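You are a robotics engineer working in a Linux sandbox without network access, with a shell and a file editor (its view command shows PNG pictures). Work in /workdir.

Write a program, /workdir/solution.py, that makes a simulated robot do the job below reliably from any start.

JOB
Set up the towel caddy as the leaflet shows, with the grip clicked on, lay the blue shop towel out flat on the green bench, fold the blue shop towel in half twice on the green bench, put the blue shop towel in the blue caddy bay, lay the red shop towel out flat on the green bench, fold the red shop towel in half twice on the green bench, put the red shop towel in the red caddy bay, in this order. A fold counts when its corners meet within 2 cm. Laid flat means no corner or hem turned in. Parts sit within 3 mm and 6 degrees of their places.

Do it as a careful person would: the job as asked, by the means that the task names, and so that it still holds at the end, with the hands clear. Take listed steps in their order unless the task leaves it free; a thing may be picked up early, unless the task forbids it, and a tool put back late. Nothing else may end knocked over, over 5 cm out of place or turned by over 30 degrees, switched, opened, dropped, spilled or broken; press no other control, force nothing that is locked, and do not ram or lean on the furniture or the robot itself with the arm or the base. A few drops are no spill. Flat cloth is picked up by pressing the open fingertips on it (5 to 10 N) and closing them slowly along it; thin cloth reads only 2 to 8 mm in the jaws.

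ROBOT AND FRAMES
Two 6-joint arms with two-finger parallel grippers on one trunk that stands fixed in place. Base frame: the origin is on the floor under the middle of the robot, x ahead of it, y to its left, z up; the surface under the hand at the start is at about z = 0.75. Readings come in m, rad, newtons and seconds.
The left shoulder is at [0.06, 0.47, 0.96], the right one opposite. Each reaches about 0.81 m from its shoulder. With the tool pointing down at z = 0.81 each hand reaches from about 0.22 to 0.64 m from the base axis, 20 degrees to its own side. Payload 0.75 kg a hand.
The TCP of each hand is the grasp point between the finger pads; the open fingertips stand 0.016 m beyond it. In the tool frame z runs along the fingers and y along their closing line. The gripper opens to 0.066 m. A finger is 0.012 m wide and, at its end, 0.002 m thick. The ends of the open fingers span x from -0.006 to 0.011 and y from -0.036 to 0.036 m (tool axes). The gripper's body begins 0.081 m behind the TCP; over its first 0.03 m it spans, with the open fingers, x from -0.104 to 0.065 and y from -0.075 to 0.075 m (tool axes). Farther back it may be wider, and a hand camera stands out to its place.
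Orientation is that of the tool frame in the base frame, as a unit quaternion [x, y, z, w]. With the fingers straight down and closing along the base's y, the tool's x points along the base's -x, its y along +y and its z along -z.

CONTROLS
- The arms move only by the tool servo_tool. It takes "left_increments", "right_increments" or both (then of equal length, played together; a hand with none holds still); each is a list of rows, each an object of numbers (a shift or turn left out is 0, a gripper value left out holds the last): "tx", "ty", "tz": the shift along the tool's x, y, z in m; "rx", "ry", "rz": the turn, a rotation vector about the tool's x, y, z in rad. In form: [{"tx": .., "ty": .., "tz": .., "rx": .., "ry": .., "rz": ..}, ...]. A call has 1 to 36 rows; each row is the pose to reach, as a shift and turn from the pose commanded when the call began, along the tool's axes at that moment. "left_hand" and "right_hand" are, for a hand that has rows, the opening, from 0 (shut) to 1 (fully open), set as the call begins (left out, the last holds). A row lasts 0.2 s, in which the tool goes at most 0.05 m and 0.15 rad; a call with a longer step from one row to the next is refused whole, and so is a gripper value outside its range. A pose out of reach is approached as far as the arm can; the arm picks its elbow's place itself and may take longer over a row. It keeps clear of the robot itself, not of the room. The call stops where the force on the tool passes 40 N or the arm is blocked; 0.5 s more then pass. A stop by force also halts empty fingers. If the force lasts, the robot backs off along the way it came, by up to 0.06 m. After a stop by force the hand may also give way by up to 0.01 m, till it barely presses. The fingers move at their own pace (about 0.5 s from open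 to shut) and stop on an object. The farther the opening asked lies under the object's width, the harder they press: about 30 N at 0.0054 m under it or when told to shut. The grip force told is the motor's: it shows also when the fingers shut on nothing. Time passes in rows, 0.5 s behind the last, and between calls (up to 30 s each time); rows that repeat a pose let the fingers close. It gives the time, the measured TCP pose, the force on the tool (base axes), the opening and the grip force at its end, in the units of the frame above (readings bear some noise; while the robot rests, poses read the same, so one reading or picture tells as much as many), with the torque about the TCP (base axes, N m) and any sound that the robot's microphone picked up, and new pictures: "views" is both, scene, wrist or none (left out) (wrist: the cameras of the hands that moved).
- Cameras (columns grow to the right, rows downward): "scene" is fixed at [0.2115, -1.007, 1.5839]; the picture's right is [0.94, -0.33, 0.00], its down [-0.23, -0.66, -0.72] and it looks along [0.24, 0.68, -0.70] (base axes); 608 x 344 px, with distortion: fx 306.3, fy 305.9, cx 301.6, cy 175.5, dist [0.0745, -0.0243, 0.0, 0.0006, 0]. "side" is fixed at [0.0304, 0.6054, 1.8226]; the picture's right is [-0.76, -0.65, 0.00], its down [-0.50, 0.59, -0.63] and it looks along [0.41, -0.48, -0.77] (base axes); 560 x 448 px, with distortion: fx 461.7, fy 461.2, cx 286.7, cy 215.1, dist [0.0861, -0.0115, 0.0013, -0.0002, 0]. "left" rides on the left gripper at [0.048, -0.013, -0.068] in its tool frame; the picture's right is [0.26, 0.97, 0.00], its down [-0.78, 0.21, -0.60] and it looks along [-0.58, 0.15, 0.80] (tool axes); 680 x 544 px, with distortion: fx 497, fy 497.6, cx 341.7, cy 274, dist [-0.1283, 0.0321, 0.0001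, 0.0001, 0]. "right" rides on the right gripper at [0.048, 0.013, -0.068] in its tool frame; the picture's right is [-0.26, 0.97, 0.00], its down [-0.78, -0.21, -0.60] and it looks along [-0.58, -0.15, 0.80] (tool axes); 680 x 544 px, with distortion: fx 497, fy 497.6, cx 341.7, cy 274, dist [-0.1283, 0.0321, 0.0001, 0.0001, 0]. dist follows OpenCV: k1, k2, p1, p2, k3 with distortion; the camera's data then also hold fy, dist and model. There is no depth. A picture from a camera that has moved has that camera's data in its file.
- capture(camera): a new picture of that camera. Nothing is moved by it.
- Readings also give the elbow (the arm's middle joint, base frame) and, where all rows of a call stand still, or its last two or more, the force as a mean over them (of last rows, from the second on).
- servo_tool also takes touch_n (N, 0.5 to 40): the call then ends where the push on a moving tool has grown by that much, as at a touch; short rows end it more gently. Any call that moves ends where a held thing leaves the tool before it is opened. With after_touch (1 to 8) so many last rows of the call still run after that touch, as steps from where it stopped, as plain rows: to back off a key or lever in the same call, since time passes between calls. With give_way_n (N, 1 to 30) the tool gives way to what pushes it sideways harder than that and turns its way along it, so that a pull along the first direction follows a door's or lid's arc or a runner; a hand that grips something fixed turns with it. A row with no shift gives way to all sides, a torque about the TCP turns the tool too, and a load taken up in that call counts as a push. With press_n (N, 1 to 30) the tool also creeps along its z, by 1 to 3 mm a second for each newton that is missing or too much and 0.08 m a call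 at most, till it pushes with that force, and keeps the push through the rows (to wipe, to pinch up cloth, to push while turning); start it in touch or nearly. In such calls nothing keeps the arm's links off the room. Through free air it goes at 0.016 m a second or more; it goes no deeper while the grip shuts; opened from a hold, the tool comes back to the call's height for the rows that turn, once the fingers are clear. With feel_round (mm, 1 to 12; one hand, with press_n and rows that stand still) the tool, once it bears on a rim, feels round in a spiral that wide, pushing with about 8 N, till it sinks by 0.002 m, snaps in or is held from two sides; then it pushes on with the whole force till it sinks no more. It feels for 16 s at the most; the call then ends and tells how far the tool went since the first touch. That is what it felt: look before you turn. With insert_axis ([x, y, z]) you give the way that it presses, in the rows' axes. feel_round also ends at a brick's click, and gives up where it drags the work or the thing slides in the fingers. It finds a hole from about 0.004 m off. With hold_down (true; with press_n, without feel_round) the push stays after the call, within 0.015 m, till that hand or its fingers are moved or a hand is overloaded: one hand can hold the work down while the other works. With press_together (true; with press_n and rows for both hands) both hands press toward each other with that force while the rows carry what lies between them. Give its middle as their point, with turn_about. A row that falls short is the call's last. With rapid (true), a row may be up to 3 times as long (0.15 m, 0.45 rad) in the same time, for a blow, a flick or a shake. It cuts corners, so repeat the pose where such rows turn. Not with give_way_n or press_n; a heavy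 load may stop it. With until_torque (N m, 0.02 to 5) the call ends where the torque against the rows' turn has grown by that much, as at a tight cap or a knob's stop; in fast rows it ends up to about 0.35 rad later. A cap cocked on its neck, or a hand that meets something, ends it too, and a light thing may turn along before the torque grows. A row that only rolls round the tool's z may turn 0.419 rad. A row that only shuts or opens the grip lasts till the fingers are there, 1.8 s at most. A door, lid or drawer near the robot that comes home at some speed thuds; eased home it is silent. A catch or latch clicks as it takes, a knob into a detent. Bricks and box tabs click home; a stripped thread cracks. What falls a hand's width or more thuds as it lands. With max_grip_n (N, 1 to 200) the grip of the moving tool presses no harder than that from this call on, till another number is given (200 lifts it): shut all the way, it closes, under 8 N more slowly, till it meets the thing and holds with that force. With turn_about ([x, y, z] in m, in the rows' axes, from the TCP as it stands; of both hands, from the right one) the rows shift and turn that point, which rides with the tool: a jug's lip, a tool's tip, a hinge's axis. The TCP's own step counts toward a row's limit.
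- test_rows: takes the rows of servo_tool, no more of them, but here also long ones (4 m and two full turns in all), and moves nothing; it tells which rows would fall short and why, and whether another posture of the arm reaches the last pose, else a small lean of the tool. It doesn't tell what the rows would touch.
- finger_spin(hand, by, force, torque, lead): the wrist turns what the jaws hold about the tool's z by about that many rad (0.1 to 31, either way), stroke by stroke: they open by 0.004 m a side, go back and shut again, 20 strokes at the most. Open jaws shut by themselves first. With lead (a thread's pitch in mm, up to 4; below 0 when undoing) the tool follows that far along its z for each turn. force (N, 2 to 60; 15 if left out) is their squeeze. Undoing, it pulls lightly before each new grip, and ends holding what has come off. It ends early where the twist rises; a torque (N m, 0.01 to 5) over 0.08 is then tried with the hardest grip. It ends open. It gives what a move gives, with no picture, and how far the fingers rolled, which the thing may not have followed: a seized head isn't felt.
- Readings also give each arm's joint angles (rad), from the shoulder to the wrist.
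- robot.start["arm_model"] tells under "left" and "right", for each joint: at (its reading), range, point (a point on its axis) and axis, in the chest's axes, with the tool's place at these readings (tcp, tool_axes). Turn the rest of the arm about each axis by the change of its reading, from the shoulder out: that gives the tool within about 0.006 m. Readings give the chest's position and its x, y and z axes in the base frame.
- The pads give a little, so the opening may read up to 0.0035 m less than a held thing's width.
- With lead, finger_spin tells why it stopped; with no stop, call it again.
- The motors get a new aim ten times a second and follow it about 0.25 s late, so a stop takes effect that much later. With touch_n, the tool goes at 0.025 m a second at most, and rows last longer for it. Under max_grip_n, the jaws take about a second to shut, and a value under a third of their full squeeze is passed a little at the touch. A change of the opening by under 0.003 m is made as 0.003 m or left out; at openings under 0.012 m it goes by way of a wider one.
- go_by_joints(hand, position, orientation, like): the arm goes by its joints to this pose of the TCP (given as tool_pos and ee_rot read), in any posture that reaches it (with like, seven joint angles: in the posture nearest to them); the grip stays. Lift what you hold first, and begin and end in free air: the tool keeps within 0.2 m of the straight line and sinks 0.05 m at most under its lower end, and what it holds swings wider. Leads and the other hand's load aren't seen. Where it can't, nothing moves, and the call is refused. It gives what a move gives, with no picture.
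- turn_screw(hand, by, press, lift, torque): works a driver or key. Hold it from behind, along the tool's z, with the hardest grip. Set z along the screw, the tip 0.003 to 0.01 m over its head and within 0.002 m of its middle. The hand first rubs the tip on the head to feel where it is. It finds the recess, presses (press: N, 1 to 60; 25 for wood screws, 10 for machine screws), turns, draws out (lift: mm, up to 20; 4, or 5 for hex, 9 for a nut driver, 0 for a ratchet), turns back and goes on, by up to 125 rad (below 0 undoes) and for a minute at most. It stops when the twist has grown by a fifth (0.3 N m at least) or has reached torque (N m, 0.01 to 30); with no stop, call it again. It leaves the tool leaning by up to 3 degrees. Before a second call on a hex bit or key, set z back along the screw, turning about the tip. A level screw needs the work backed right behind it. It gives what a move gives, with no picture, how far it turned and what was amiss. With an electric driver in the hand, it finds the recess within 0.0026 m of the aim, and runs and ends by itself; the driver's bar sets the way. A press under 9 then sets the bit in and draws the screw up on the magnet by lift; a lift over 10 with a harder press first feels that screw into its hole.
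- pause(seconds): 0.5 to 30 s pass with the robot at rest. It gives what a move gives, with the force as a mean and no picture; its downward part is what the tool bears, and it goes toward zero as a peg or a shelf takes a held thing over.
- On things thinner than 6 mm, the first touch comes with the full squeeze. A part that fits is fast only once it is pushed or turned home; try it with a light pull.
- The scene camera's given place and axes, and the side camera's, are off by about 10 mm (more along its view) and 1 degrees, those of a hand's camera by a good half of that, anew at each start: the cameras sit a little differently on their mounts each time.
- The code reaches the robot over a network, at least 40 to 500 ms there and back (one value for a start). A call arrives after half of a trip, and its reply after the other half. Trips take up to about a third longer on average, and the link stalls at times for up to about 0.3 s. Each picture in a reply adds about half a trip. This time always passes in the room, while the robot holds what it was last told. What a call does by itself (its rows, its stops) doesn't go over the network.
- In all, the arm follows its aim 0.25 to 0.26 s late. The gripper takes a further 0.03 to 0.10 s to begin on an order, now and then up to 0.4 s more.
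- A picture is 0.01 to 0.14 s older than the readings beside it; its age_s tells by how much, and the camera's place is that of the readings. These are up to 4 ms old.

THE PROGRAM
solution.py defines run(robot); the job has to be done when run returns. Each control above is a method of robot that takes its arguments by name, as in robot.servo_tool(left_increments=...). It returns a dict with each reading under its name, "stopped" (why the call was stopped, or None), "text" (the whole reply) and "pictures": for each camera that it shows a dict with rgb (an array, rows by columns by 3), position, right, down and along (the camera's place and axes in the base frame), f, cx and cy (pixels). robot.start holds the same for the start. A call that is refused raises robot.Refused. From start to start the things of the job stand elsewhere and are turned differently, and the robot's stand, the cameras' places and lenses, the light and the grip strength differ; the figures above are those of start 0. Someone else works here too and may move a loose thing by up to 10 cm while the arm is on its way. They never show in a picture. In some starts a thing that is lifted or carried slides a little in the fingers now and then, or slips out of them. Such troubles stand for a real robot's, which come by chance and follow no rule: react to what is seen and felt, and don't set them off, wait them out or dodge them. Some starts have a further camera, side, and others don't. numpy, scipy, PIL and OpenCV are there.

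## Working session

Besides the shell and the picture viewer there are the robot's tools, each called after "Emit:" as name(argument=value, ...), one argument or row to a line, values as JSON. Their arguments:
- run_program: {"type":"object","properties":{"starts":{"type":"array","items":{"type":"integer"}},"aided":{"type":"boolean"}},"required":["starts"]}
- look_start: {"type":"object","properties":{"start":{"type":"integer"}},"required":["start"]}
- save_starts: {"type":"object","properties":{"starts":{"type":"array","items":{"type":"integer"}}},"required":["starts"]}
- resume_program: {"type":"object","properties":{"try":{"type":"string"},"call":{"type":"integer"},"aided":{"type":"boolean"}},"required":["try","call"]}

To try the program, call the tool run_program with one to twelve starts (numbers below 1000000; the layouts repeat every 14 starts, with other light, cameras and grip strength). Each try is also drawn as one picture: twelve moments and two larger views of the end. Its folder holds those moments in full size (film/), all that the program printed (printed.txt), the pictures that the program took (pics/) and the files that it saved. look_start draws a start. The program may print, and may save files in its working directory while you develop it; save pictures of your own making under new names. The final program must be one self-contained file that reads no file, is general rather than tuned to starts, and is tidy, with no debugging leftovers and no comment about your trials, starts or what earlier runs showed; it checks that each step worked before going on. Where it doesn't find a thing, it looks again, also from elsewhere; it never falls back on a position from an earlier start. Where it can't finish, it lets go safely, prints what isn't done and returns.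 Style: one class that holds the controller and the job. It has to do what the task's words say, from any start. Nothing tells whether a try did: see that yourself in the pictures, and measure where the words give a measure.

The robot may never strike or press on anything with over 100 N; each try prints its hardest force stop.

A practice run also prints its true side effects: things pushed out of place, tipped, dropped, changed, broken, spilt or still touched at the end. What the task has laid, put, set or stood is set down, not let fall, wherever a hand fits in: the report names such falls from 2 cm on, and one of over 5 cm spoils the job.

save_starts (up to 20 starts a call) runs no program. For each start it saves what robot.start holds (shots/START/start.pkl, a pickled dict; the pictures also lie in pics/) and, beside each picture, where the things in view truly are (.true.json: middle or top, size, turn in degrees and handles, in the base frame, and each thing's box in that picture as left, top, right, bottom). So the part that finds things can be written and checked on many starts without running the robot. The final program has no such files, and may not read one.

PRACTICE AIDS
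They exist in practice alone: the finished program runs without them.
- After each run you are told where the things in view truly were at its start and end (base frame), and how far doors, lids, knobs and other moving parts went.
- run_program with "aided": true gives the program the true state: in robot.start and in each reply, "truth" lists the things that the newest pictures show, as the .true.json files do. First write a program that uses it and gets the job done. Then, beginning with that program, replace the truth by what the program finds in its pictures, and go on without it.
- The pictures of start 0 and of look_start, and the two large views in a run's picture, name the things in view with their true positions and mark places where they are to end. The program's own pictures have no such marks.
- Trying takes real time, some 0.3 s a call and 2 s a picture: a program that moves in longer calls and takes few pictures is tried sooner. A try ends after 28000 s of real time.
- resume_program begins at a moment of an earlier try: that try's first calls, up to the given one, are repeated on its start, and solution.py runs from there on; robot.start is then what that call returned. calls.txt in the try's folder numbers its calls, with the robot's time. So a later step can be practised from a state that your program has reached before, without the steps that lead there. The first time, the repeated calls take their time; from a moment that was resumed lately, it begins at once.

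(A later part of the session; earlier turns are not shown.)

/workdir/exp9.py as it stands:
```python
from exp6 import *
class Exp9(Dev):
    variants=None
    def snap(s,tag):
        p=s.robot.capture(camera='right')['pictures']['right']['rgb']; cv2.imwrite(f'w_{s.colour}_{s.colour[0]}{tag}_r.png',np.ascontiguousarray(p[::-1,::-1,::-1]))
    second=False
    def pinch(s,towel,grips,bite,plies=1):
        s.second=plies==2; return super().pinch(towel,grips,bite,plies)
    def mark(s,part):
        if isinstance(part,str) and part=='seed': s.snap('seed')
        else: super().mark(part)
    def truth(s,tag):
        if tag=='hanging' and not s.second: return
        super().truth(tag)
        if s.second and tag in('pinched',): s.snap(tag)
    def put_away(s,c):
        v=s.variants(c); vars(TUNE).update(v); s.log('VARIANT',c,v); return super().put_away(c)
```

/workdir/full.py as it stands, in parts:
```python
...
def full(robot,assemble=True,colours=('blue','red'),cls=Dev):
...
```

```bash
cd /workdir && python3 build.py && cat > solution.py <<'E'
import sys; sys.path.insert(0,'/workdir')
from exp9 import *
def variants(s,c):
    k=K+(c=='red')
    redo=c=='red' and K%4 in (0,1)
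    return dict(nips=(0.0,) if k%2==0 else (0.0,-0.003,0.003),stow=2+k//2%2,redo=int(redo),force_redo=redo,steps=28 if redo else 16,passes=3)
Exp9.variants=variants
@guarded
def run(robot): full(robot,cls=Exp9)
E
cat dev.py devrun.py exp6.py | head -220; cat an9.py an8.py
```

```text
import sys,pickle,time,json,glob,os; sys.path.insert(0,'/workdir')
from job import *
from mont import mont
np.set_printoptions(linewidth=200,suppress=True,precision=1)
r=np.radians
class Fake:
    def __init__(s,st): s.start=pickle.load(open(f'/workdir/shots/{st}/start.pkl','rb'))
def loadpic(f):
    p=json.load(open(f[:-4]+'.json')); p['rgb']=cv2.imread(f)[:,:,::-1].copy(); return p
def bgr(v,sc=1,gamma=1):
    im=np.clip(255*(np.maximum(v.rgb[:,:,::-1],0)/255)**gamma,0,255).astype(np.uint8)
    return cv2.resize(im,None,fx=sc,fy=sc,interpolation=cv2.INTER_CUBIC) if sc!=1 else np.ascontiguousarray(im)
def drawsegs(v,thing,segs,im,sc=1,col=(0,255,0)):
    cam=compose(invert(thing),v.camera)
    for a,b in segs:
        P=np.linspace(a,b,12)
        if ((P-cam[0])@cam[1][:,2]).min()<0.02: continue
        uv=(project(v,cam,P)+0.5)*sc-0.5
        cv2.polylines(im,[(uv*16).round().astype(np.int32)],False,col,1,cv2.LINE_AA,4)
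    return im
def rect(u0,u1,v0,v1,z):
    P=[(u0,v0,z),(u1,v0,z),(u1,v1,z),(u0,v1,z)]; return [(np.array(P[i]),np.array(P[(i+1)%4])) for i in range(4)]
def box(u0,u1,v0,v1,z0,z1):
    return rect(u0,u1,v0,v1,z0)+rect(u0,u1,v0,v1,z1)+[(np.array([u,v,z0]),np.array([u,v,z1])) for u in (u0,u1) for v in (v0,v1)]
rot=lambda im: cv2.rotate(im,cv2.ROTATE_180)
def true_caddy(st):
    t=[t for t in json.load(open(f'/workdir/shots/{st%14}/pics/000_right.true.json'))['things'] if t['name']=='towel caddy'][0]
    return (np.array([*t['centre'][:2],0.75]),turn([0,0,r(t['yaw']+90)]))
def view_of(s,f,width=0.066):
    h='left' if 'left' in f.split('/')[-1] else 'right'
    p=loadpic(f); tool=compose(s.read_camera(p),invert(s.arms[h].read_mount)); q=s.posture(h,tool,-0.3)
    s.state=dict(s.state); s.state[h+'_joint angles']=np.insert(q,2,0); s.state[h+'_tool_pos']=tool[0]; s.state[h+'_ee_rot']=Rotation.from_matrix(tool[1]).as_quat(); s.state[h+'_gripper_width']=width
    return s.make_view(h,p)
def plane(v,cam,origin,ax,ay,xr,yr,sc=6,lab='',gamma=.7,tick=10):
    """rectified image of the plane origin+x*ax+y*ay (mm ranges), cam in same frame"""
    xs=np.arange(xr[0],xr[1],1/sc); ys=np.arange(yr[1],yr[0],-1/sc); X,Y=np.meshgrid(xs,ys)
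    P=np.array(origin)/1000+(X[...,None]*np.array(ax)+Y[...,None]*np.array(ay))/1000
    px=project(v,cam,P).reshape(*X.shape,2).astype(np.float32)
    im=cv2.remap(v.rgb.astype(np.float32),px[...,0],px[...,1],cv2.INTER_CUBIC); im=np.ascontiguousarray(np.clip(255*(np.maximum(im,0)/200)**gamma,0,255).astype(np.uint8)[:,:,::-1])
    for x in range(int(np.ceil(xr[0]/tick))*tick,int(xr[1]),tick):
        for y in range(int(np.ceil(yr[0]/tick))*tick,int(yr[1]),tick):
            cv2.drawMarker(im,(int((x-xr[0])*sc),int((yr[1]-y)*sc)),(255,255,0),cv2.MARKER_CROSS,5)
        cv2.putText(im,str(x),(int((x-xr[0])*sc)-8,im.shape[0]-3),0,.35,(255,255,255))
    for y in range(int(np.ceil(yr[0]/tick))*tick,int(yr[1]),tick): cv2.putText(im,str(y),(1,int((yr[1]-y)*sc)+4),0,.35,(255,255,255))
    return im
def loadview(f):
    v,c,held,truth=pickle.load(open(f,'rb')); seen=(v.masks['seen']>0)*np.uint8(255); v.masks=TowelJob.classify(v.rgb); v.masks['seen']=seen; return v,c,held,truth
def drawpart(v,part,pose,im,col=(0,255,0)):
    cam=compose(invert(pose),v.camera); return drawsegs(v,pose,[(l.points[0],l.points[-1]) for l in TowelJob.part_edges(part,cam[0])],im,1,col)
import sys,pickle,time,os; sys.path.insert(0,'/workdir')
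from job import *
del run
import job
np.set_printoptions(linewidth=200,suppress=True,precision=4,legacy='1.25')
r=np.radians
SKIP=('left_','right_','chest','time_s','stops so','left joints allow','right joints allow')
class Counting:
    """robot proxy that counts calls"""
    def __init__(s,robot,n=0): s._r=robot; s.n=n; s.start=robot.start; s.Refused=robot.Refused; s.truth=None; s.t=0
    def __getattr__(s,k):
        f=getattr(s._r,k)
        def g(*a,**kw):
            s.n+=1; o=f(*a,**kw)
            if o.get('truth'): s.truth=o['truth']
            s.t=o.get('time_s',s.t)
            odd=[l[:400] for l in o.get('text','').split('\n') if l and not l.startswith(SKIP)]
            if odd and k not in ('capture','test_rows'): print(f'[{s.n}] TEXT',odd,file=open('log.txt','a'))
            return o
        return g
def tidy(x):
    if isinstance(x,np.ndarray): return tidy(x.tolist())
    if isinstance(x,(list,tuple)): return [tidy(y) for y in x]
    if isinstance(x,dict): return {k:tidy(y) for k,y in x.items()}
    if isinstance(x,(float,np.floating)): return float(f'{x:.3g}') if abs(x)<1 and abs(x)>=5e-4 else round(float(x),1)
    return x
class Dev(TowelJob):
    def log(s,*a):
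        with open('log.txt','a') as f: print(f'[{s.robot.n} {s.robot.t:.0f}s]',*map(tidy,a),file=f)
    def save(s,name):
        d={k:v for k,v in s.__dict__.items() if k not in ('robot','state')}
        pickle.dump((d,s.robot.n),open(name+'.pkl','wb')); s.log('saved',name,'call',s.robot.n,time.strftime('%H:%M:%S'))
    @classmethod
    def load(c,robot,f):
        d,n=pickle.load(open(f,'rb')); s=c.__new__(c); s.chance=np.random.default_rng(0); s.__dict__.update(d); s.robot=Counting(robot,n); s.state=robot.start; return s
    def follow(s,paths,*a,**k):
        o=super().follow(paths,*a,**k)
        m={h:gap(p[-1],s.pose(h)) for h,p in paths.items()}
        if o or any(np.abs(x[:3]).max()>.005 for x in m.values()): s.log('MISS',o,{h:(x[:3]*1000).round().tolist() for h,x in m.items()})
        return o
    def rel(s,pose):
        p=compose(invert(s.caddy),pose); return (p[0]*1000).round(1).tolist(),np.degrees(turn_of(p[1])).round(1).tolist()
    def txt(s): return txt(s)
    def seen(s,towel,views):
        t=s.robot.truth and s.true(towel.colour+' shop towel'); q=s.quad_of(towel)
        s.log('SEEN',towel.colour,'area',towel.area/SIDE**2,'sides',(q.sides*1000).round().astype(int),'curl',(q.curls*1000).round().astype(int),'bend',(q.bends*1000).round().astype(int),
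              'TRUE',t and ((np.array(t['own_corners'])*1000-[0,0,750]).round().astype(int),t['lies_open'],t['top_z'],'maxd',round(1000*max(np.linalg.norm(np.subtract(a,b)) for a in t['own_corners'] for b in t['own_corners']))))
        cv2.imwrite(f'o_{s.robot.n:03d}.png',draw_towel(s,towel,views,t)); return towel
    def truth(s,tag):
        if not s.robot.truth: return
        s.robot.capture(camera='side' if s.has_side else 'scene')
        c=getattr(s,'colour','blue'); t=s.true(c+' shop towel')
        if t:
            C=np.array(t['own_corners'])*1000-[0,0,750]
            s.log('TRUE',tag,C.round().astype(int),t['lies_open'],t['top_z'],'maxd',round(max(np.linalg.norm(a-b) for a in C for b in C)))
    has_side=False
    def find_towel(s,c,*a): s.colour=c; return super().find_towel(c,*a)
    def mark(s,part): s.save(getattr(part,'name',part).replace(' ','_'))
    def look(s,hand):
        v=super().look(hand); os.makedirs('views',exist_ok=True)
        pickle.dump((strip(v),s.caddy,getattr(s,'held',None),s.robot.truth),open(f'views/{s.robot.n:03d}.pkl','wb')); return v
    def true(s,name):
        T=s.robot.truth; T=T['things'] if isinstance(T,dict) else T
        for t in T:
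            if t['name']==name: return t
import traceback
def guarded(f):
    def run(robot):
        try: f(robot)
        except Exception:
            open('log.txt','a').write(traceback.format_exc()); print('FAILED see log')
    return run
def tw(s,c='blue',cam='side'):
    o=s.robot.capture(camera=cam); t=s.true(c+' shop towel')
    s.log(c,t and (t['own_corners'],t['lies_open'],t['top_z'])); return t
def tip_pose(point,R,h=0.0):
    return (at(point,h)-R@[0.0039,0,0.0155],R)
def pinch(s,grips,opening=0.5,force=7,**kw):
    s.move({h:(p[0]+0.03*UP,p[1]) for h,p in grips.items()},grip={h:opening for h in grips})
    paths={h:[(p[0]+z*UP,p[1]) for z in (0.018,0.008,0.002,0,0,0,0)] for h,p in grips.items()}
    s.follow(paths,forces={h:np.outer([0,0,0,.4,.8,1,1],-force*UP) for h in grips})
    for h in grips: s.log(h,'pressed',gap(grips[h],s.pose(h))*1000,s.state[h+'_contact_force'])
    s.hold(list(grips),1,grip={h:0 for h in grips},**kw)
    for h in grips: s.log(h,'shut',gap(grips[h],s.pose(h))*1000,s.width(h),s.state[h+'_gripper_force'])
def ortho(views,centre,half=0.24,step=0.0008,h=0.001):
    G=grid(np.array(centre[:2])-half,np.array(centre[:2])+half,step,h); acc=0; w=0
    for v in views:
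        px=pixels_of(v,G); m=(sample(v.masks['seen'],px)>0.99)*(1.0 if v is views[0] else 1e-3)+1e-7; acc=acc+sample(v.rgb,px)*m[...,None]; w=w+m
    return np.ascontiguousarray(np.clip(acc/w[...,None],0,255).astype(np.uint8)[::-1,::-1,::-1])
def snap(s,hand,centre,c='blue',d=0.42,half=0.24,two=False):
    centre=at(centre,0); V=[]
    for spin in (3,-1.5 if hand=='right' else 1.5)[:1+two]:
        s.jump(hand,s.vantage(hand,centre,d,(0,0),spin)); V.append(s.look(hand))
    step=half/300; im=ortho(V,centre,half,step); t=s.robot.truth and s.true(c+' shop towel')
    if t:
        s.log(c,t['own_corners'],t['lies_open'],t['top_z'])
        for k,p in enumerate(t['own_corners']):
            u=(int((centre[1]+half-p[1])/step),int((centre[0]+half-p[0])/step)); cv2.circle(im,u,3,(0,255,255),1); cv2.putText(im,str(k),(u[0]+6,u[1]),0,0.4,(0,255,255))
    cv2.imwrite(f'o_{s.robot.n:03d}.png',im); return t
def corners(s,c='blue'):
    C=np.array(s.true(c+' shop towel')['own_corners']); C[:,2]=.75; return C
def two(x,z,half,yc=0.0,lean=0,pitch=10):
    """both hands holding a hem along y, closing along x; lean>0: fingers point to +x. x,z are of the fingertips"""
    out={}
    for h,sd in (('left',1),('right',-1)):
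        R=turn([0,-r(lean),0])@hand_down(-sd*np.pi/2,r(pitch)); out[h]=tip_pose([x,yc+sd*half],R,z)
    return out
def seq(*L): return {h:[l[h] for l in L] for h in L[0]}
def hemgrips(A,B,inward,inset=0.016,w=0.03,out=0.004,pitch=10):
    """A left corner, B right corner"""
    G={}; e=unit(B-A); n=np.cross(UP,e); n*=np.sign(n@inward)
    for h,P,d in (('left',A,e),('right',B,-e)):
        G[h]=tip_pose(P+d*inset+n*(w/2-out),hand_down(bearing(d),r(pitch)))
    return G
def scoop(s,h,edge_pt,n,R0,w=0.036,out=0.008,tilt=0,force=4,steps=4,still=1.0,log=True):
    """edge_pt on the hem, n inward. R0 vertical hand with tool y along +-n. tilt>0: fingers point inward."""
    R=turn(np.cross(n,UP)*r(tilt))@R0; y=R[:,1]*np.sign(R[:,1]@n)
    def at_width(wk):
        outer=at(edge_pt,0)+n*(-out+(w-wk)*(0.5+0.5*still)*np.cos(r(tilt)))
        return (outer+y*wk/2-R@[.0039,0,.0155]+UP*.002*np.sin(r(tilt)),R)
    P=at_width(w); s.jump(h,(P[0]+.08*UP,R)); s.move({h:(P[0]+0.03*UP,R)},grip={h:w/JAW})
    s.follow({h:[(P[0]+z*UP,R) for z in (0.018,0.008,0.002,0,0,0)]},forces={h:np.outer([0,0,0,.4,.8,1],-force*UP)})
    s.log('pressed',gap(P,s.pose(h))[:3]*1000)
    if log: s.look(h)
    for wk in np.linspace(w,0.006,steps+1)[1:]:
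        P=at_width(wk); s.follow({h:[P]},forces={h:-force*UP},grip={h:wk/JAW if wk>.0061 else 0},max_grip_n=30)
        if log and wk<w*.6 and wk>.0061: s.look(h)
    s.log('shut',gap(P,s.pose(h))[:3]*1000,s.width(h),s.state[h+'_gripper_force'])
    if log: s.look(h)
    return P
def tip_of(P): return P[0]+P[1]@[.0039,0,.0155]
def arc(P,d,D,lean=0,end=.008,pitch=0):
    out=[]
    for f,hh in ((.1,.11),(.3,.29),(.5,.40),(.7,.31),(.87,.16),(.97,.05),(1,0)):
        R=turn(np.cross(UP,d)*r(lean)*max(0,2*f-1))@P[1]@turn([0,-r(pitch)*min(1,2*f),0])
        out.append(tip_pose(tip_of(P)+d*D*f,R,hh*D+end*f))
    return out
def aim(s,hand,target,d,az,tilt,spin0=None):
    """tool pose whose camera looks at target from distance d, looking toward bearing az, tilt from vertical"""
    arm=s.arms[hand]; best=None
    for spin in sorted(np.arange(-3.1,3.15,.15),key=lambda a:abs(wrap(a-(spin0 or 0)))):
        R=turn(-tilt*heading(az+np.pi/2))@turn([0,0,az+spin+np.pi/2])@np.diag([1.,-1,-1])
        P=compose((target-d*R[:,2],R),invert(arm.mount)); q=s.posture(hand,P,.1)
        body=P[0]+np.array(list(itertools.product((-.105,.07),(-.075,.075),(-.081,-.14))))@P[1].T
        tips=P[0]+np.array([[0,.036,.016],[0,-.036,.016]])@P[1].T
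        if q is not None and s.clear_of_room(P) and body[:,2].min()>.835 and tips[:,2].min()>.80 and P[0][0]>.2: return P
def strip(v):
    import copy; w=copy.copy(v); w.rgb=np.clip(v.rgb,0,255).astype(np.uint8); w.masks={'seen':v.masks['seen']>0}; return w
def txt(s): return [l[:200] for l in s.state['text'].split('\n') if l and not l.startswith(SKIP)]
def cp(s,u,v,z,yaw=0,pitch=0):
    R=hand_down(r(yaw),r(pitch)); return compose(s.caddy,(np.array([u,v,z])/1000-R@[.0039,0,.0155],R))
def where(s,h='right'): return (tip_of(compose(invert(s.caddy),s.pose(h)))*1000).round(1)
def tr(s,*names):
    s.robot.capture(camera='side')
    for n in names:
        t=s.true(n); c=s.true('towel caddy'); s.log(n,t and ((np.array(t['centre'])-[*c['centre'][:2],.75])@turn([0,0,r(c['yaw']+90)])*1000,t['yaw']-c['yaw'],t['tilt'],t['foot_top_z']),c['centre'],c['yaw'])
X=np.array([1.,0,0]); Y=np.array([0,1.,0])
def pat(s,h,p,force=8,yaw=0,pitch=0,z=.002):
    P=tip_pose(p,hand_down(r(yaw),r(pitch)),z)
    s.jump(h,raised(P,.07)); s.move({h:raised(P,.03)},grip={h:0})
    s.follow({h:[raised(P,z) for z in (.018,.008,.002,0,0,0,0)]},forces={h:np.outer([0,0,0,.4,.8,1,1],-force*UP)})
    s.log('pat',gap(P,s.pose(h))[:3]*1000); s.move({h:raised(P,.07)})
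def cs(s,c='blue'):
    t=tw(s,c); C=np.array(t['own_corners']); return C
def slide(s,h,p0,yaw0,p1,yaw1,force=3,n=14,opening=1.0,z=.002):
    P=tip_pose(p0,hand_down(r(yaw0)),z); Q=tip_pose(p1,hand_down(r(yaw1)),z)
    s.jump(h,raised(P,.07)); s.move({h:raised(P,.03)},grip={h:opening})
    s.follow({h:[raised(P,z) for z in (.018,.008,.002,0,0)]},forces={h:np.outer([0,0,0,.5,1],-force*UP)})
    s.log('down',gap(P,s.pose(h))[:3]*1000)
    s.follow({h:[blend(P,Q,k/n) for k in range(1,n+1)]+[Q]},forces={h:-force*UP})
    s.log('slid',gap(Q,s.pose(h))*1000); s.move({h:raised(Q,.07)})
# one line per towel: variant, passes, fold 1 gap, plumb, fold 2, stow
import sys,glob,re,numpy as np
f=lambda a:str(np.round(a).astype(int).tolist()).replace(' ','')
def arr(l,tag): return np.array(eval('[['+l.split(tag)[1].split('[[',1)[1].lstrip('[').split(']]')[0]+']]'),float)
mx=lambda C:round(max(np.linalg.norm(a-b) for a in C for b in C))
for d in sorted(glob.glob(f'runs/{sys.argv[1]}*')):
    T=open(d+'/log.txt').read(); k=d[14:]
    for l in T.split('\n'):
        if 'FAILED' in l or 'TROUBLE' in l or 'Error' in l: print(k,'  !',l[:110])
    for part in T.split('VARIANT')[1:]:
        L=part.split('\n'); v=re.sub("[{}' :]",'',L[0]); out=[k,v,'st',''.join(x.split()[-1][0] for x in L if 'STATE' in x)]
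        I=[i for i,l in enumerate(L) if 'TRUE plumb' in l and [x for x in L[:i] if 'STATE' in x][-1].endswith(' 1')]
        if I:
            i=I[-1]; A=arr([x for x in L[:i] if 'SEEN' in x][-1],'TRUE'); P=arr(L[i],'plumb'); S=[arr(x,'TRUE') for x in L[i:] if 'SEEN' in x and 'TRUE [[' in x]
            o=np.argsort(-A[:,0]); BO,LI=sorted(o[:2],key=lambda k:-A[k,2]); TO,UI=sorted(o[2:],key=lambda k:-A[k,2]); K=[LI,UI,TO]
            def rel(C,e): e=np.array(e,float); n=np.cross([0,0,1],e); return f((C[K]-C[BO])@e)+f((C[K]-C[BO])@n)+'z'+f(C[[BO]+K,2])+' =%d'%mx(C)
            out+=['f1',mx(A[[BO,LI]]),mx(A[[UI,TO]]),'plumb',f(P[[BO]+K,2]),'F2',rel(S[0],[-1,0,0])]
            if S[-1][:,1].mean()<-230: out+=['BAY',rel(S[-1],[0,1,0])]
        print(*out)
# follow the corners through the stow: protrusion toward the open end, relative to BO
import sys,glob,re,numpy as np
f=lambda a:str(np.round(a).astype(int).tolist()).replace(' ','')
def arr(l,tag): return np.array(eval('[['+l.split(tag)[1].split('[[',1)[1].lstrip('[').split(']]')[0]+']]'),float)
for d in sorted(glob.glob(f'runs/{sys.argv[1]}*')):
    L=open(d+'/log.txt').read().split('\n')
    for i,l in enumerate(L):
        if 'TRUE scooped' in l:
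            j=[k for k in range(i) if 'TRUE plumb' in L[k]][-1]
            A=arr([x for x in L[:j] if 'SEEN' in x][-1],'TRUE'); S=[arr(x,'TRUE') for x in L[j:i] if 'SEEN' in x]
            o=np.argsort(-A[:,0]); BO,LI=sorted(o[:2],key=lambda k:-A[k,2]); TO,UI=sorted(o[2:],key=lambda k:-A[k,2]); K=[LI,UI,TO]
            rel=lambda C,e=[0,1,0]:f((C[K]-C[BO])@np.array(e))
            v=[x for x in L[:i] if 'VARIANT' in x][-1]
            out=[d[14:],v.split()[3][0],v[-2],'fold',rel(S[0],[-1,0,0]),'staged',rel(S[-1]),'scoop',rel(arr(l,'scooped'))]
            for x in L[i+1:i+14]:
                m=re.search(r'TRUE (on rim|in bay|stow\d)',x)
                if m: C=arr(x,m.group(1)); out+=[m.group(1),rel(C)+'z'+f(C[[BO,TO],2])]
            x=[x for x in L[i:i+18] if 'SEEN' in x and 'TRUE [[' in x]
            if x and arr(x[0],'TRUE')[:,1].mean()<-200: out+=['end',rel(arr(x[0],'TRUE')),x[0].split('sides ')[1].split(' curl')[0].replace(' ','')]
            print(*out,'w',[x.split()[-1] for x in L[i:i+14] if '] width ' in x],L[i-1].split(',')[-1])
```

Emit:
run_program(
  starts=[173,174,175,176,177,178,179,180,181,182,183,184],
  aided=true,
)

```text
start 173: the program ran to its end; ended at 1603 s after 967 calls; force stops 1, the hardest at 40 N; side effects: none; picture: runs/074_start173/film.png
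truly, at the start (base frame, m): towel caddy middle [0.402, -0.376, 0.772], turned -94.0 degrees; caddy divider middle [0.591, -0.388, 0.792], turned -94.0 degrees; blue name clip middle [0.264, -0.368, 0.776], turned -94.0 degrees; red name clip middle [0.36, -0.374, 0.776], turned -94.0 degrees; divider grip middle [0.452, -0.38, 0.769], turned -94.0 degrees; blue shop towel middle [0.297, 0.231, 0.768], its own corners [[0.32, 0.31, 0.751], [0.263, 0.245, 0.751], [0.245, 0.111, 0.751], [0.38, 0.222, 0.751]], 24% lying open; green bench top [0.52, -0.05, 0.75], turned -90.0 degrees; blue caddy bay top [0.302, -0.37, 0.756], turned -94.0 degrees; red shop towel middle [0.499, 0.257, 0.767], its own corners [[0.396, 0.22, 0.752], [0.456, 0.223, 0.751], [0.594, 0.3, 0.751], [0.478, 0.359, 0.751]], 28% lying open; red caddy bay top [0.495, -0.382, 0.756], turned -94.0 degrees
truly, at the end (base frame, m): towel caddy middle [0.403, -0.377, 0.772], turned -93.0 degrees; caddy divider middle [0.403, -0.377, 0.792], turned -93.0 degrees; blue name clip middle [0.2, -0.365, 0.785], turned -93.0 degrees; red name clip middle [0.606, -0.388, 0.785], turned -93.0 degrees; divider grip middle [0.403, -0.377, 0.829], turned -93.0 degrees; blue shop towel middle [0.307, -0.369, 0.765], its own corners [[0.245, -0.299, 0.759], [0.283, -0.319, 0.76], [0.25, -0.306, 0.765], [0.264, -0.291, 0.761]], 24% lying open; green bench top [0.52, -0.05, 0.75], turned -90.0 degrees; blue caddy bay top [0.303, -0.371, 0.756], turned -93.0 degrees; red shop towel middle [0.43, -0.013, 0.753], its own corners [[0.301, 0.129, 0.751], [0.563, 0.117, 0.751], [0.557, -0.147, 0.763], [0.33, -0.121, 0.751]], 94% lying open; red caddy bay top [0.497, -0.382, 0.756], turned -93.0 degrees; mug middle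 [0.39, -0.77, 0.972], turned -120.0 degrees; mug middle [0.57, -0.75, 0.972], turned -160.0 degrees

start 174: the program ran to its end; ended at 646 s after 442 calls; force stops 2, the hardest at 40 N; side effects: none; picture: runs/074_start174/film.png
truly, at the start (base frame, m): towel caddy middle [0.406, -0.399, 0.772], turned -89.0 degrees; caddy divider middle [0.596, -0.397, 0.792], turned -89.0 degrees; blue name clip middle [0.268, -0.401, 0.776], turned -89.0 degrees; red name clip middle [0.364, -0.4, 0.776], turned -89.0 degrees; divider grip middle [0.456, -0.399, 0.769], turned -89.0 degrees; blue shop towel middle [0.296, 0.231, 0.768], its own corners [[0.32, 0.31, 0.751], [0.263, 0.245, 0.751], [0.245, 0.111, 0.751], [0.38, 0.222, 0.751]], 24% lying open; green bench top [0.52, -0.05, 0.75], turned -90.0 degrees; blue caddy bay top [0.306, -0.4, 0.756], turned -89.0 degrees; red shop towel middle [0.499, 0.257, 0.767], its own corners [[0.396, 0.221, 0.752], [0.456, 0.223, 0.751], [0.594, 0.3, 0.751], [0.478, 0.359, 0.751]], 28% lying open; red caddy bay top [0.5, -0.398, 0.756], turned -89.0 degrees; towel caddy leaflet middle [0.739, -0.415, 0.883], turned -91.0 degrees; mug middle [0.39, -0.77, 0.972], turned -120.0 degrees; mug middle [0.57, -0.75, 0.972], turned -160.0 degrees
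truly, at the end (base frame, m): towel caddy middle [0.404, -0.4, 0.772], turned -90.0 degrees; caddy divider middle [0.404, -0.4, 0.792], turned -90.0 degrees; blue name clip middle [0.201, -0.401, 0.785], turned -90.0 degrees; red name clip middle [0.607, -0.398, 0.785], turned -90.0 degrees; divider grip middle [0.404, -0.4, 0.829], turned -90.0 degrees; blue shop towel middle [0.302, -0.392, 0.762], its own corners [[0.245, -0.31, 0.761], [0.228, -0.343, 0.757], [0.211, -0.377, 0.766], [0.243, -0.315, 0.76]], 29% lying open; green bench top [0.52, -0.05, 0.75], turned -90.0 degrees; blue caddy bay top [0.304, -0.401, 0.756], turned -90.0 degrees; red shop towel middle [0.499, 0.257, 0.767], its own corners [[0.396, 0.221, 0.752], [0.456, 0.223, 0.751], [0.594, 0.3, 0.751], [0.478, 0.359, 0.751]], 28% lying open; red caddy bay top [0.498, -0.399, 0.756], turned -90.0 degrees; mug middle [0.39, -0.77, 0.972], turned -120.0 degrees; mug middle [0.57, -0.75, 0.972], turned -160.0 degrees

start 175: the program ran to its end; ended at 1138 s after 753 calls; force stops 0; side effects: none; picture: runs/074_start175/film.png
truly, at the start (base frame, m): towel caddy middle [0.423, -0.407, 0.772], turned -100.0 degrees; caddy divider middle [0.61, -0.44, 0.792], turned -100.0 degrees; blue name clip middle [0.287, -0.384, 0.776], turned -100.0 degrees; red name clip middle [0.381, -0.4, 0.776], turned -100.0 degrees; divider grip middle [0.472, -0.416, 0.769], turned -100.0 degrees; blue shop towel middle [0.296, 0.231, 0.768], its own corners [[0.32, 0.31, 0.751], [0.263, 0.245, 0.751], [0.245, 0.111, 0.751], [0.38, 0.222, 0.751]], 24% lying open; green bench top [0.52, -0.05, 0.75], turned -90.0 degrees; blue caddy bay top [0.324, -0.391, 0.756], turned -100.0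 degrees; red shop towel middle [0.499, 0.257, 0.767], its own corners [[0.396, 0.221, 0.752], [0.456, 0.223, 0.751], [0.594, 0.3, 0.751], [0.478, 0.359, 0.751]], 28% lying open; red caddy bay top [0.515, -0.423, 0.756], turned -100.0 degrees; mug middle [0.39, -0.77, 0.972], turned -120.0 degrees; towel caddy leaflet middle [0.759, -0.38, 0.883], turned -90.0 degrees
truly, at the end (base frame, m): towel caddy middle [0.423, -0.408, 0.772], turned -100.0 degrees; caddy divider middle [0.423, -0.407, 0.792], turned -100.0 degrees; blue name clip middle [0.222, -0.374, 0.785], turned -100.0 degrees; red name clip middle [0.622, -0.443, 0.785], turned -100.0 degrees; divider grip middle [0.423, -0.407, 0.829], turned -100.0 degrees; blue shop towel middle [0.322, -0.386, 0.761], its own corners [[0.269, -0.298, 0.757], [0.26, -0.326, 0.76], [0.26, -0.326, 0.767], [0.268, -0.313, 0.757]], 27% lying open; green bench top [0.52, -0.05, 0.75], turned -90.0 degrees; blue caddy bay top [0.324, -0.39, 0.756], turned -100.0 degrees; red shop towel middle [0.516, -0.417, 0.765], its own corners [[0.461, -0.359, 0.757], [0.455, -0.355, 0.77], [0.437, -0.383, 0.772], [0.493, -0.373, 0.757]], 25% lying open; red caddy bay top [0.515, -0.424, 0.756], turned -100.0 degrees; mug middle [0.39, -0.77, 0.972], turned -120.0 degrees; mug middle [0.57, -0.75, 0.972], turned -160.0 degrees

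start 176: the program ran to its end; ended at 1636 s after 1155 calls; force stops 2, the hardest at 40 N; side effects: none; picture: runs/074_start176/film.png
truly, at the start (base frame, m): towel caddy middle [0.422, -0.39, 0.772], turned -95.0 degrees; caddy divider middle [0.611, -0.407, 0.792], turned -95.0 degrees; blue name clip middle [0.285, -0.377, 0.776], turned -95.0 degrees; red name clip middle [0.38, -0.386, 0.776], turned -95.0 degrees; divider grip middle [0.472, -0.394, 0.769], turned -95.0 degrees; blue shop towel middle [0.297, 0.231, 0.768], its own corners [[0.32, 0.31, 0.751], [0.263, 0.245, 0.751], [0.245, 0.111, 0.751], [0.38, 0.222, 0.751]], 24% lying open; green bench top [0.52, -0.05, 0.75], turned -90.0 degrees; blue caddy bay top [0.322, -0.381, 0.756], turned -95.0 degrees; red shop towel middle [0.499, 0.257, 0.767], its own corners [[0.396, 0.22, 0.752], [0.456, 0.223, 0.751], [0.594, 0.3, 0.751], [0.478, 0.359, 0.751]], 28% lying open; red caddy bay top [0.516, -0.398, 0.756], turned -95.0 degrees
truly, at the end (base frame, m): towel caddy middle [0.42, -0.39, 0.772], turned -95.0 degrees; caddy divider middle [0.421, -0.391, 0.792], turned -95.0 degrees; blue name clip middle [0.218, -0.371, 0.785], turned -95.0 degrees; red name clip middle [0.623, -0.408, 0.785], turned -95.0 degrees; divider grip middle [0.421, -0.391, 0.829], turned -95.0 degrees; blue shop towel middle [0.321, -0.388, 0.765], its own corners [[0.271, -0.32, 0.758], [0.263, -0.32, 0.759], [0.247, -0.324, 0.766], [0.271, -0.33, 0.757]], 25% lying open; green bench top [0.52, -0.05, 0.75], turned -90.0 degrees; blue caddy bay top [0.321, -0.381, 0.756], turned -95.0 degrees; red shop towel middle [0.517, -0.401, 0.764], its own corners [[0.46, -0.326, 0.757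], [0.503, -0.308, 0.764], [0.473, -0.333, 0.76], [0.456, -0.33, 0.76]], 26% lying open; red caddy bay top [0.514, -0.399, 0.756], turned -95.0 degrees; mug middle [0.39, -0.77, 0.972], turned -120.0 degrees; mug middle [0.57, -0.75, 0.972], turned -160.0 degrees

start 177: the program ran to its end; ended at 1500 s after 992 calls; force stops 1, the hardest at 40 N; side effects: none; picture: runs/074_start177/film.png
truly, at the start (base frame, m): towel caddy middle [0.417, -0.402, 0.772], turned -100.0 degrees; caddy divider middle [0.604, -0.435, 0.792], turned -100.0 degrees; blue name clip middle [0.281, -0.378, 0.776], turned -100.0 degrees; red name clip middle [0.375, -0.395, 0.776], turned -100.0 degrees; divider grip middle [0.466, -0.411, 0.769], turned -100.0 degrees; blue shop towel middle [0.297, 0.231, 0.768], its own corners [[0.32, 0.31, 0.751], [0.263, 0.245, 0.751], [0.245, 0.111, 0.751], [0.38, 0.222, 0.751]], 24% lying open; green bench top [0.52, -0.05, 0.75], turned -90.0 degrees; blue caddy bay top [0.318, -0.385, 0.756], turned -100.0 degrees; red shop towel middle [0.499, 0.257, 0.767], its own corners [[0.396, 0.22, 0.752], [0.456, 0.223, 0.751], [0.594, 0.3, 0.751], [0.478, 0.359, 0.751]], 28% lying open; red caddy bay top [0.509, -0.418, 0.756], turned -100.0 degrees; towel caddy leaflet middle [0.756, -0.386, 0.883], turned -90.0 degrees; mug middle [0.39, -0.77, 0.972], turned -120.0 degrees; mug middle [0.57, -0.75, 0.972], turned -160.0 degrees
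truly, at the end (base frame, m): towel caddy middle [0.415, -0.403, 0.772], turned -100.0 degrees; caddy divider middle [0.415, -0.403, 0.792], turned -100.0 degrees; blue name clip middle [0.214, -0.368, 0.785], turned -100.0 degrees; red name clip middle [0.615, -0.438, 0.785], turned -100.0 degrees; divider grip middle [0.415, -0.403, 0.829], turned -100.0 degrees; blue shop towel middle [0.314, -0.379, 0.766], its own corners [[0.258, -0.316, 0.757], [0.273, -0.315, 0.762], [0.256, -0.312, 0.76], [0.252, -0.341, 0.759]], 24% lying open; green bench top [0.52, -0.05, 0.75], turned -90.0 degrees; blue caddy bay top [0.316, -0.385, 0.756], turned -100.0 degrees; red shop towel middle [0.48, -0.049, 0.764], its own corners [[0.515, -0.134, 0.755], [0.499, -0.077, 0.751], [0.549, 0.058, 0.766], [0.463, -0.11, 0.751]], 30% lying open; red caddy bay top [0.507, -0.419, 0.756], turned -100.0 degrees; mug middle [0.39, -0.77, 0.972], turned -120.0 degrees; mug middle [0.57, -0.75, 0.972], turned -160.0 degrees

start 178: the program ran to its end; ended at 1523 s after 768 calls; force stops 1, the hardest at 40 N; side effects: none; picture: runs/074_start178/film.png
truly, at the start (base frame, m): towel caddy middle [0.414, -0.405, 0.772], turned -104.0 degrees; caddy divider middle [0.599, -0.45, 0.792], turned -104.0 degrees; blue name clip middle [0.28, -0.373, 0.776], turned -104.0 degrees; red name clip middle [0.374, -0.396, 0.776], turned -104.0 degrees; divider grip middle [0.463, -0.417, 0.769], turned -104.0 degrees; blue shop towel middle [0.297, 0.231, 0.768], its own corners [[0.32, 0.31, 0.751], [0.263, 0.245, 0.751], [0.245, 0.111, 0.751], [0.38, 0.222, 0.751]], 24% lying open; green bench top [0.52, -0.05, 0.75], turned -90.0 degrees; blue caddy bay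 top [0.317, -0.382, 0.756], turned -104.0 degrees; red shop towel middle [0.499, 0.257, 0.767], its own corners [[0.396, 0.22, 0.752], [0.456, 0.223, 0.751], [0.594, 0.3, 0.751], [0.478, 0.359, 0.751]], 28% lying open; red caddy bay top [0.506, -0.427, 0.756], turned -104.0 degrees
truly, at the end (base frame, m): towel caddy middle [0.415, -0.406, 0.772], turned -104.0 degrees; caddy divider middle [0.416, -0.407, 0.792], turned -104.0 degrees; blue name clip middle [0.218, -0.358, 0.785], turned -104.0 degrees; red name clip middle [0.613, -0.453, 0.785], turned -103.0 degrees; divider grip middle [0.416, -0.407, 0.829], turned -104.0 degrees; blue shop towel middle [0.314, -0.373, 0.761], its own corners [[0.27, -0.279, 0.76], [0.26, -0.305, 0.763], [0.248, -0.322, 0.766], [0.275, -0.281, 0.76]], 28% lying open; green bench top [0.52, -0.05, 0.75], turned -90.0 degrees; blue caddy bay top [0.318, -0.383, 0.756], turned -104.0 degrees; red shop towel middle [0.508, -0.419, 0.763], its own corners [[0.45, -0.335, 0.757], [0.459, -0.349, 0.759], [0.447, -0.363, 0.77], [0.483, -0.336, 0.757]], 26% lying open; red caddy bay top [0.507, -0.428, 0.756], turned -104.0 degrees; mug middle [0.39, -0.77, 0.972], turned -120.0 degrees; mug middle [0.57, -0.75, 0.972], turned -160.0 degrees

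start 179: the program ran to its end; ended at 709 s after 454 calls; force stops 1, the hardest at 40 N; side effects: none; picture: runs/074_start179/film.png
truly, at the start (base frame, m): towel caddy middle [0.396, -0.402, 0.772], turned -87.0 degrees; caddy divider middle [0.586, -0.393, 0.792], turned -87.0 degrees; blue name clip middle [0.258, -0.408, 0.776], turned -87.0 degrees; red name clip middle [0.354, -0.404, 0.776], turned -87.0 degrees; divider grip middle [0.446, -0.399, 0.769], turned -87.0 degrees; blue shop towel middle [0.296, 0.231, 0.768], its own corners [[0.32, 0.31, 0.751], [0.263, 0.245, 0.751], [0.245, 0.111, 0.751], [0.38, 0.222, 0.751]], 24% lying open; green bench top [0.52, -0.05, 0.75], turned -90.0 degrees; blue caddy bay top [0.296, -0.406, 0.756], turned -87.0 degrees; red shop towel middle [0.499, 0.257, 0.767], its own corners [[0.396, 0.221, 0.752], [0.456, 0.223, 0.751], [0.594, 0.3, 0.751], [0.478, 0.359, 0.751]], 28% lying open; red caddy bay top [0.49, -0.398, 0.756], turned -87.0 degrees; towel caddy leaflet middle [0.745, -0.369, 0.883], turned -87.0 degrees; mug middle [0.39, -0.77, 0.972], turned -120.0 degrees
truly, at the end (base frame, m): towel caddy middle [0.393, -0.402, 0.772], turned -87.0 degrees; caddy divider middle [0.393, -0.402, 0.792], turned -87.0 degrees; blue name clip middle [0.191, -0.41, 0.785], turned -87.0 degrees; red name clip middle [0.596, -0.393, 0.785], turned -87.0 degrees; divider grip middle [0.393, -0.402, 0.829], turned -87.0 degrees; blue shop towel middle [0.295, -0.403, 0.762], its own corners [[0.234, -0.325, 0.757], [0.216, -0.354, 0.757], [0.202, -0.379, 0.76], [0.237, -0.339, 0.757]], 29% lying open; green bench top [0.52, -0.05, 0.75], turned -90.0 degrees; blue caddy bay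 top [0.293, -0.407, 0.756], turned -87.0 degrees; red shop towel middle [0.499, 0.257, 0.767], its own corners [[0.396, 0.221, 0.752], [0.456, 0.223, 0.751], [0.594, 0.3, 0.751], [0.478, 0.359, 0.751]], 28% lying open; red caddy bay top [0.487, -0.398, 0.756], turned -87.0 degrees; mug middle [0.39, -0.77, 0.972], turned -120.0 degrees; mug middle [0.57, -0.75, 0.972], turned -160.0 degrees

start 180: the program ran to its end; ended at 1464 s after 923 calls; force stops 1, the hardest at 40 N; side effects: none; picture: runs/074_start180/film.png
truly, at the start (base frame, m): towel caddy middle [0.406, -0.404, 0.772], turned -95.0 degrees; caddy divider middle [0.595, -0.419, 0.792], turned -95.0 degrees; blue name clip middle [0.268, -0.393, 0.776], turned -95.0 degrees; red name clip middle [0.364, -0.401, 0.776], turned -95.0 degrees; divider grip middle [0.456, -0.408, 0.769], turned -95.0 degrees; blue shop towel middle [0.297, 0.231, 0.768], its own corners [[0.32, 0.31, 0.751], [0.263, 0.245, 0.751], [0.245, 0.111, 0.751], [0.38, 0.222, 0.751]], 24% lying open; green bench top [0.52, -0.05, 0.75], turned -90.0 degrees; blue caddy bay top [0.306, -0.396, 0.756], turned -95.0 degrees; red shop towel middle [0.499, 0.257, 0.767], its own corners [[0.396, 0.22, 0.752], [0.456, 0.223, 0.751], [0.594, 0.3, 0.751], [0.478, 0.359, 0.751]], 28% lying open; red caddy bay top [0.499, -0.412, 0.756], turned -95.0 degrees; mug middle [0.39, -0.77, 0.972], turned -120.0 degrees; towel caddy leaflet middle [0.754, -0.357, 0.883], turned -91.0 degrees; mug middle [0.57, -0.75, 0.972], turned -160.0 degrees
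truly, at the end (base frame, m): towel caddy middle [0.405, -0.404, 0.772], turned -95.0 degrees; caddy divider middle [0.405, -0.404, 0.792], turned -95.0 degrees; blue name clip middle [0.202, -0.388, 0.785], turned -95.0 degrees; red name clip middle [0.607, -0.421, 0.785], turned -95.0 degrees; divider grip middle [0.405, -0.404, 0.829], turned -95.0 degrees; blue shop towel middle [0.308, -0.395, 0.765], its own corners [[0.252, -0.336, 0.757], [0.257, -0.323, 0.767], [0.225, -0.345, 0.763], [0.25, -0.348, 0.758]], 25% lying open; green bench top [0.52, -0.05, 0.75], turned -90.0 degrees; blue caddy bay top [0.305, -0.396, 0.756], turned -95.0 degrees; red shop towel middle [0.426, -0.02, 0.754], its own corners [[0.295, 0.108, 0.751], [0.556, 0.088, 0.751], [0.545, -0.14, 0.755], [0.306, -0.027, 0.754]], 75% lying open; red caddy bay top [0.498, -0.412, 0.756], turned -95.0 degrees; mug middle [0.39, -0.77, 0.972], turned -120.0 degrees; mug middle [0.57, -0.75, 0.972], turned -160.0 degrees

start 181: the program ran to its end; ended at 716 s after 447 calls; force stops 0; side effects: none; picture: runs/074_start181/film.png
truly, at the start (base frame, m): towel caddy middle [0.405, -0.38, 0.772], turned -97.0 degrees; caddy divider middle [0.594, -0.403, 0.792], turned -97.0 degrees; blue name clip middle [0.268, -0.363, 0.776], turned -97.0 degrees; red name clip middle [0.363, -0.374, 0.776], turned -97.0 degrees; divider grip middle [0.455, -0.386, 0.769], turned -97.0 degrees; blue shop towel middle [0.297, 0.231, 0.768], its own corners [[0.32, 0.31, 0.751], [0.263, 0.245, 0.751], [0.245, 0.111, 0.751], [0.38, 0.222, 0.751]], 24% lying open; green bench top [0.52, -0.05, 0.75], turned -90.0 degrees; blue caddy bay top [0.306, -0.367, 0.756], turned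 -97.0 degrees; red shop towel middle [0.499, 0.257, 0.767], its own corners [[0.396, 0.22, 0.752], [0.456, 0.223, 0.751], [0.594, 0.3, 0.751], [0.478, 0.359, 0.751]], 28% lying open; red caddy bay top [0.498, -0.391, 0.756], turned -97.0 degrees
truly, at the end (base frame, m): towel caddy middle [0.404, -0.381, 0.772], turned -97.0 degrees; caddy divider middle [0.404, -0.38, 0.792], turned -97.0 degrees; blue name clip middle [0.203, -0.359, 0.785], turned -97.0 degrees; red name clip middle [0.606, -0.404, 0.785], turned -97.0 degrees; divider grip middle [0.404, -0.38, 0.829], turned -97.0 degrees; blue shop towel middle [0.317, -0.337, 0.769], its own corners [[0.319, -0.237, 0.801], [0.298, -0.266, 0.813], [0.241, -0.302, 0.764], [0.265, -0.27, 0.772]], 29% lying open; green bench top [0.52, -0.05, 0.75], turned -90.0 degrees; blue caddy bay top [0.305, -0.369, 0.756], turned -97.0 degrees; red shop towel middle [0.499, 0.257, 0.767], its own corners [[0.396, 0.22, 0.752], [0.456, 0.223, 0.751], [0.594, 0.3, 0.751], [0.478, 0.359, 0.751]], 28% lying open; red caddy bay top [0.497, -0.392, 0.756], turned -97.0 degrees; mug middle [0.39, -0.77, 0.972], turned -120.0 degrees; mug middle [0.57, -0.75, 0.972], turned -160.0 degrees

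start 182: the program ran to its end; ended at 1114 s after 721 calls; force stops 1, the hardest at 40 N; side effects: none; picture: runs/074_start182/film.png
truly, at the start (base frame, m): towel caddy middle [0.417, -0.388, 0.772], turned -86.0 degrees; caddy divider middle [0.607, -0.374, 0.792], turned -86.0 degrees; blue name clip middle [0.28, -0.398, 0.776], turned -86.0 degrees; red name clip middle [0.375, -0.391, 0.776], turned -86.0 degrees; divider grip middle [0.467, -0.384, 0.769], turned -86.0 degrees; blue shop towel middle [0.297, 0.231, 0.768], its own corners [[0.32, 0.31, 0.751], [0.263, 0.245, 0.751], [0.245, 0.111, 0.751], [0.38, 0.222, 0.751]], 24% lying open; green bench top [0.52, -0.05, 0.75], turned -90.0 degrees; blue caddy bay top [0.318, -0.395, 0.756], turned -86.0 degrees; red shop towel middle [0.499, 0.257, 0.767], its own corners [[0.396, 0.22, 0.752], [0.456, 0.223, 0.751], [0.594, 0.3, 0.751], [0.478, 0.359, 0.751]], 28% lying open; red caddy bay top [0.511, -0.381, 0.756], turned -86.0 degrees; towel caddy leaflet middle [0.759, -0.38, 0.883], turned -90.0 degrees
truly, at the end (base frame, m): towel caddy middle [0.415, -0.388, 0.772], turned -86.0 degrees; caddy divider middle [0.415, -0.388, 0.792], turned -86.0 degrees; blue name clip middle [0.212, -0.401, 0.785], turned -86.0 degrees; red name clip middle [0.617, -0.374, 0.785], turned -86.0 degrees; divider grip middle [0.415, -0.388, 0.829], turned -86.0 degrees; blue shop towel middle [0.313, -0.402, 0.765], its own corners [[0.242, -0.359, 0.758], [0.243, -0.338, 0.757], [0.23, -0.356, 0.764], [0.246, -0.371, 0.757]], 24% lying open; green bench top [0.52, -0.05, 0.75], turned -90.0 degrees; blue caddy bay top [0.315, -0.395, 0.756], turned -86.0 degrees; red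 shop towel middle [0.501, -0.38, 0.762], its own corners [[0.425, -0.308, 0.757], [0.427, -0.336, 0.76], [0.429, -0.342, 0.772], [0.424, -0.326, 0.758]], 27% lying open; red caddy bay top [0.509, -0.381, 0.756], turned -86.0 degrees; mug middle [0.39, -0.77, 0.972], turned -120.0 degrees; mug middle [0.57, -0.75, 0.972], turned -160.0 degrees

start 183: the program ran to its end; ended at 1295 s after 753 calls; force stops 0; side effects: none; picture: runs/074_start183/film.png
truly, at the start (base frame, m): towel caddy middle [0.417, -0.382, 0.772], turned -82.0 degrees; caddy divider middle [0.605, -0.355, 0.792], turned -82.0 degrees; blue name clip middle [0.28, -0.401, 0.776], turned -82.0 degrees; red name clip middle [0.375, -0.388, 0.776], turned -82.0 degrees; divider grip middle [0.466, -0.375, 0.769], turned -82.0 degrees; blue shop towel middle [0.296, 0.231, 0.768], its own corners [[0.32, 0.31, 0.751], [0.263, 0.245, 0.751], [0.245, 0.111, 0.751], [0.38, 0.222, 0.751]], 24% lying open; green bench top [0.52, -0.05, 0.75], turned -90.0 degrees; blue caddy bay top [0.318, -0.396, 0.756], turned -82.0 degrees; red shop towel middle [0.499, 0.257, 0.767], its own corners [[0.396, 0.221, 0.752], [0.456, 0.223, 0.751], [0.594, 0.3, 0.751], [0.478, 0.359, 0.751]], 28% lying open; red caddy bay top [0.51, -0.369, 0.756], turned -82.0 degrees; towel caddy leaflet middle [0.759, -0.38, 0.883], turned -90.0 degrees; mug middle [0.57, -0.75, 0.972], turned -160.0 degrees; mug middle [0.39, -0.77, 0.972], turned -120.0 degrees
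truly, at the end (base frame, m): towel caddy middle [0.414, -0.383, 0.772], turned -82.0 degrees; caddy divider middle [0.414, -0.383, 0.792], turned -82.0 degrees; blue name clip middle [0.212, -0.41, 0.785], turned -82.0 degrees; red name clip middle [0.615, -0.354, 0.785], turned -82.0 degrees; divider grip middle [0.414, -0.383, 0.829], turned -82.0 degrees; blue shop towel middle [0.312, -0.391, 0.761], its own corners [[0.235, -0.332, 0.757], [0.22, -0.367, 0.757], [0.219, -0.383, 0.76], [0.247, -0.327, 0.757]], 28% lying open; green bench top [0.52, -0.05, 0.75], turned -90.0 degrees; blue caddy bay top [0.315, -0.397, 0.756], turned -82.0 degrees; red shop towel middle [0.504, -0.359, 0.761], its own corners [[0.429, -0.285, 0.769], [0.443, -0.297, 0.761], [0.433, -0.339, 0.771], [0.453, -0.324, 0.757]], 29% lying open; red caddy bay top [0.507, -0.369, 0.756], turned -82.0 degrees; mug middle [0.39, -0.77, 0.972], turned -120.0 degrees; mug middle [0.57, -0.75, 0.972], turned -160.0 degrees

start 184: the program ran to its end; ended at 1411 s after 948 calls; force stops 1, the hardest at 40 N; side effects: none; picture: runs/074_start184/film.png
truly, at the start (base frame, m): towel caddy middle [0.427, -0.388, 0.772], turned -96.0 degrees; caddy divider middle [0.616, -0.408, 0.792], turned -96.0 degrees; blue name clip middle [0.29, -0.374, 0.776], turned -96.0 degrees; red name clip middle [0.385, -0.384, 0.776], turned -96.0 degrees; divider grip middle [0.477, -0.393, 0.769], turned -96.0 degrees; blue shop towel middle [0.297, 0.231, 0.768], its own corners [[0.32, 0.31, 0.751], [0.263, 0.245, 0.751], [0.245, 0.111, 0.751], [0.38, 0.222, 0.751]], 24% lying open; green bench top [0.52, -0.05, 0.75], turned -90.0 degrees; blue caddy bay top [0.328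, -0.378, 0.756], turned -96.0 degrees; red shop towel middle [0.499, 0.257, 0.767], its own corners [[0.396, 0.22, 0.752], [0.456, 0.223, 0.751], [0.594, 0.3, 0.751], [0.478, 0.359, 0.751]], 28% lying open; red caddy bay top [0.52, -0.398, 0.756], turned -96.0 degrees
truly, at the end (base frame, m): towel caddy middle [0.429, -0.387, 0.772], turned -96.0 degrees; caddy divider middle [0.429, -0.387, 0.792], turned -96.0 degrees; blue name clip middle [0.227, -0.366, 0.785], turned -96.0 degrees; red name clip middle [0.63, -0.409, 0.785], turned -96.0 degrees; divider grip middle [0.429, -0.387, 0.829], turned -96.0 degrees; blue shop towel middle [0.329, -0.37, 0.763], its own corners [[0.279, -0.294, 0.757], [0.288, -0.293, 0.758], [0.276, -0.307, 0.763], [0.326, -0.367, 0.757]], 25% lying open; green bench top [0.52, -0.05, 0.75], turned -90.0 degrees; blue caddy bay top [0.33, -0.376, 0.756], turned -96.0 degrees; red shop towel middle [0.4, 0.028, 0.759], its own corners [[0.473, 0.008, 0.751], [0.364, 0.105, 0.751], [0.261, -0.077, 0.753], [0.53, -0.036, 0.752]], 50% lying open; red caddy bay top [0.523, -0.397, 0.756], turned -96.0 degrees; mug middle [0.39, -0.77, 0.972], turned -120.0 degrees; mug middle [0.57, -0.75, 0.972], turned -160.0 degrees
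```

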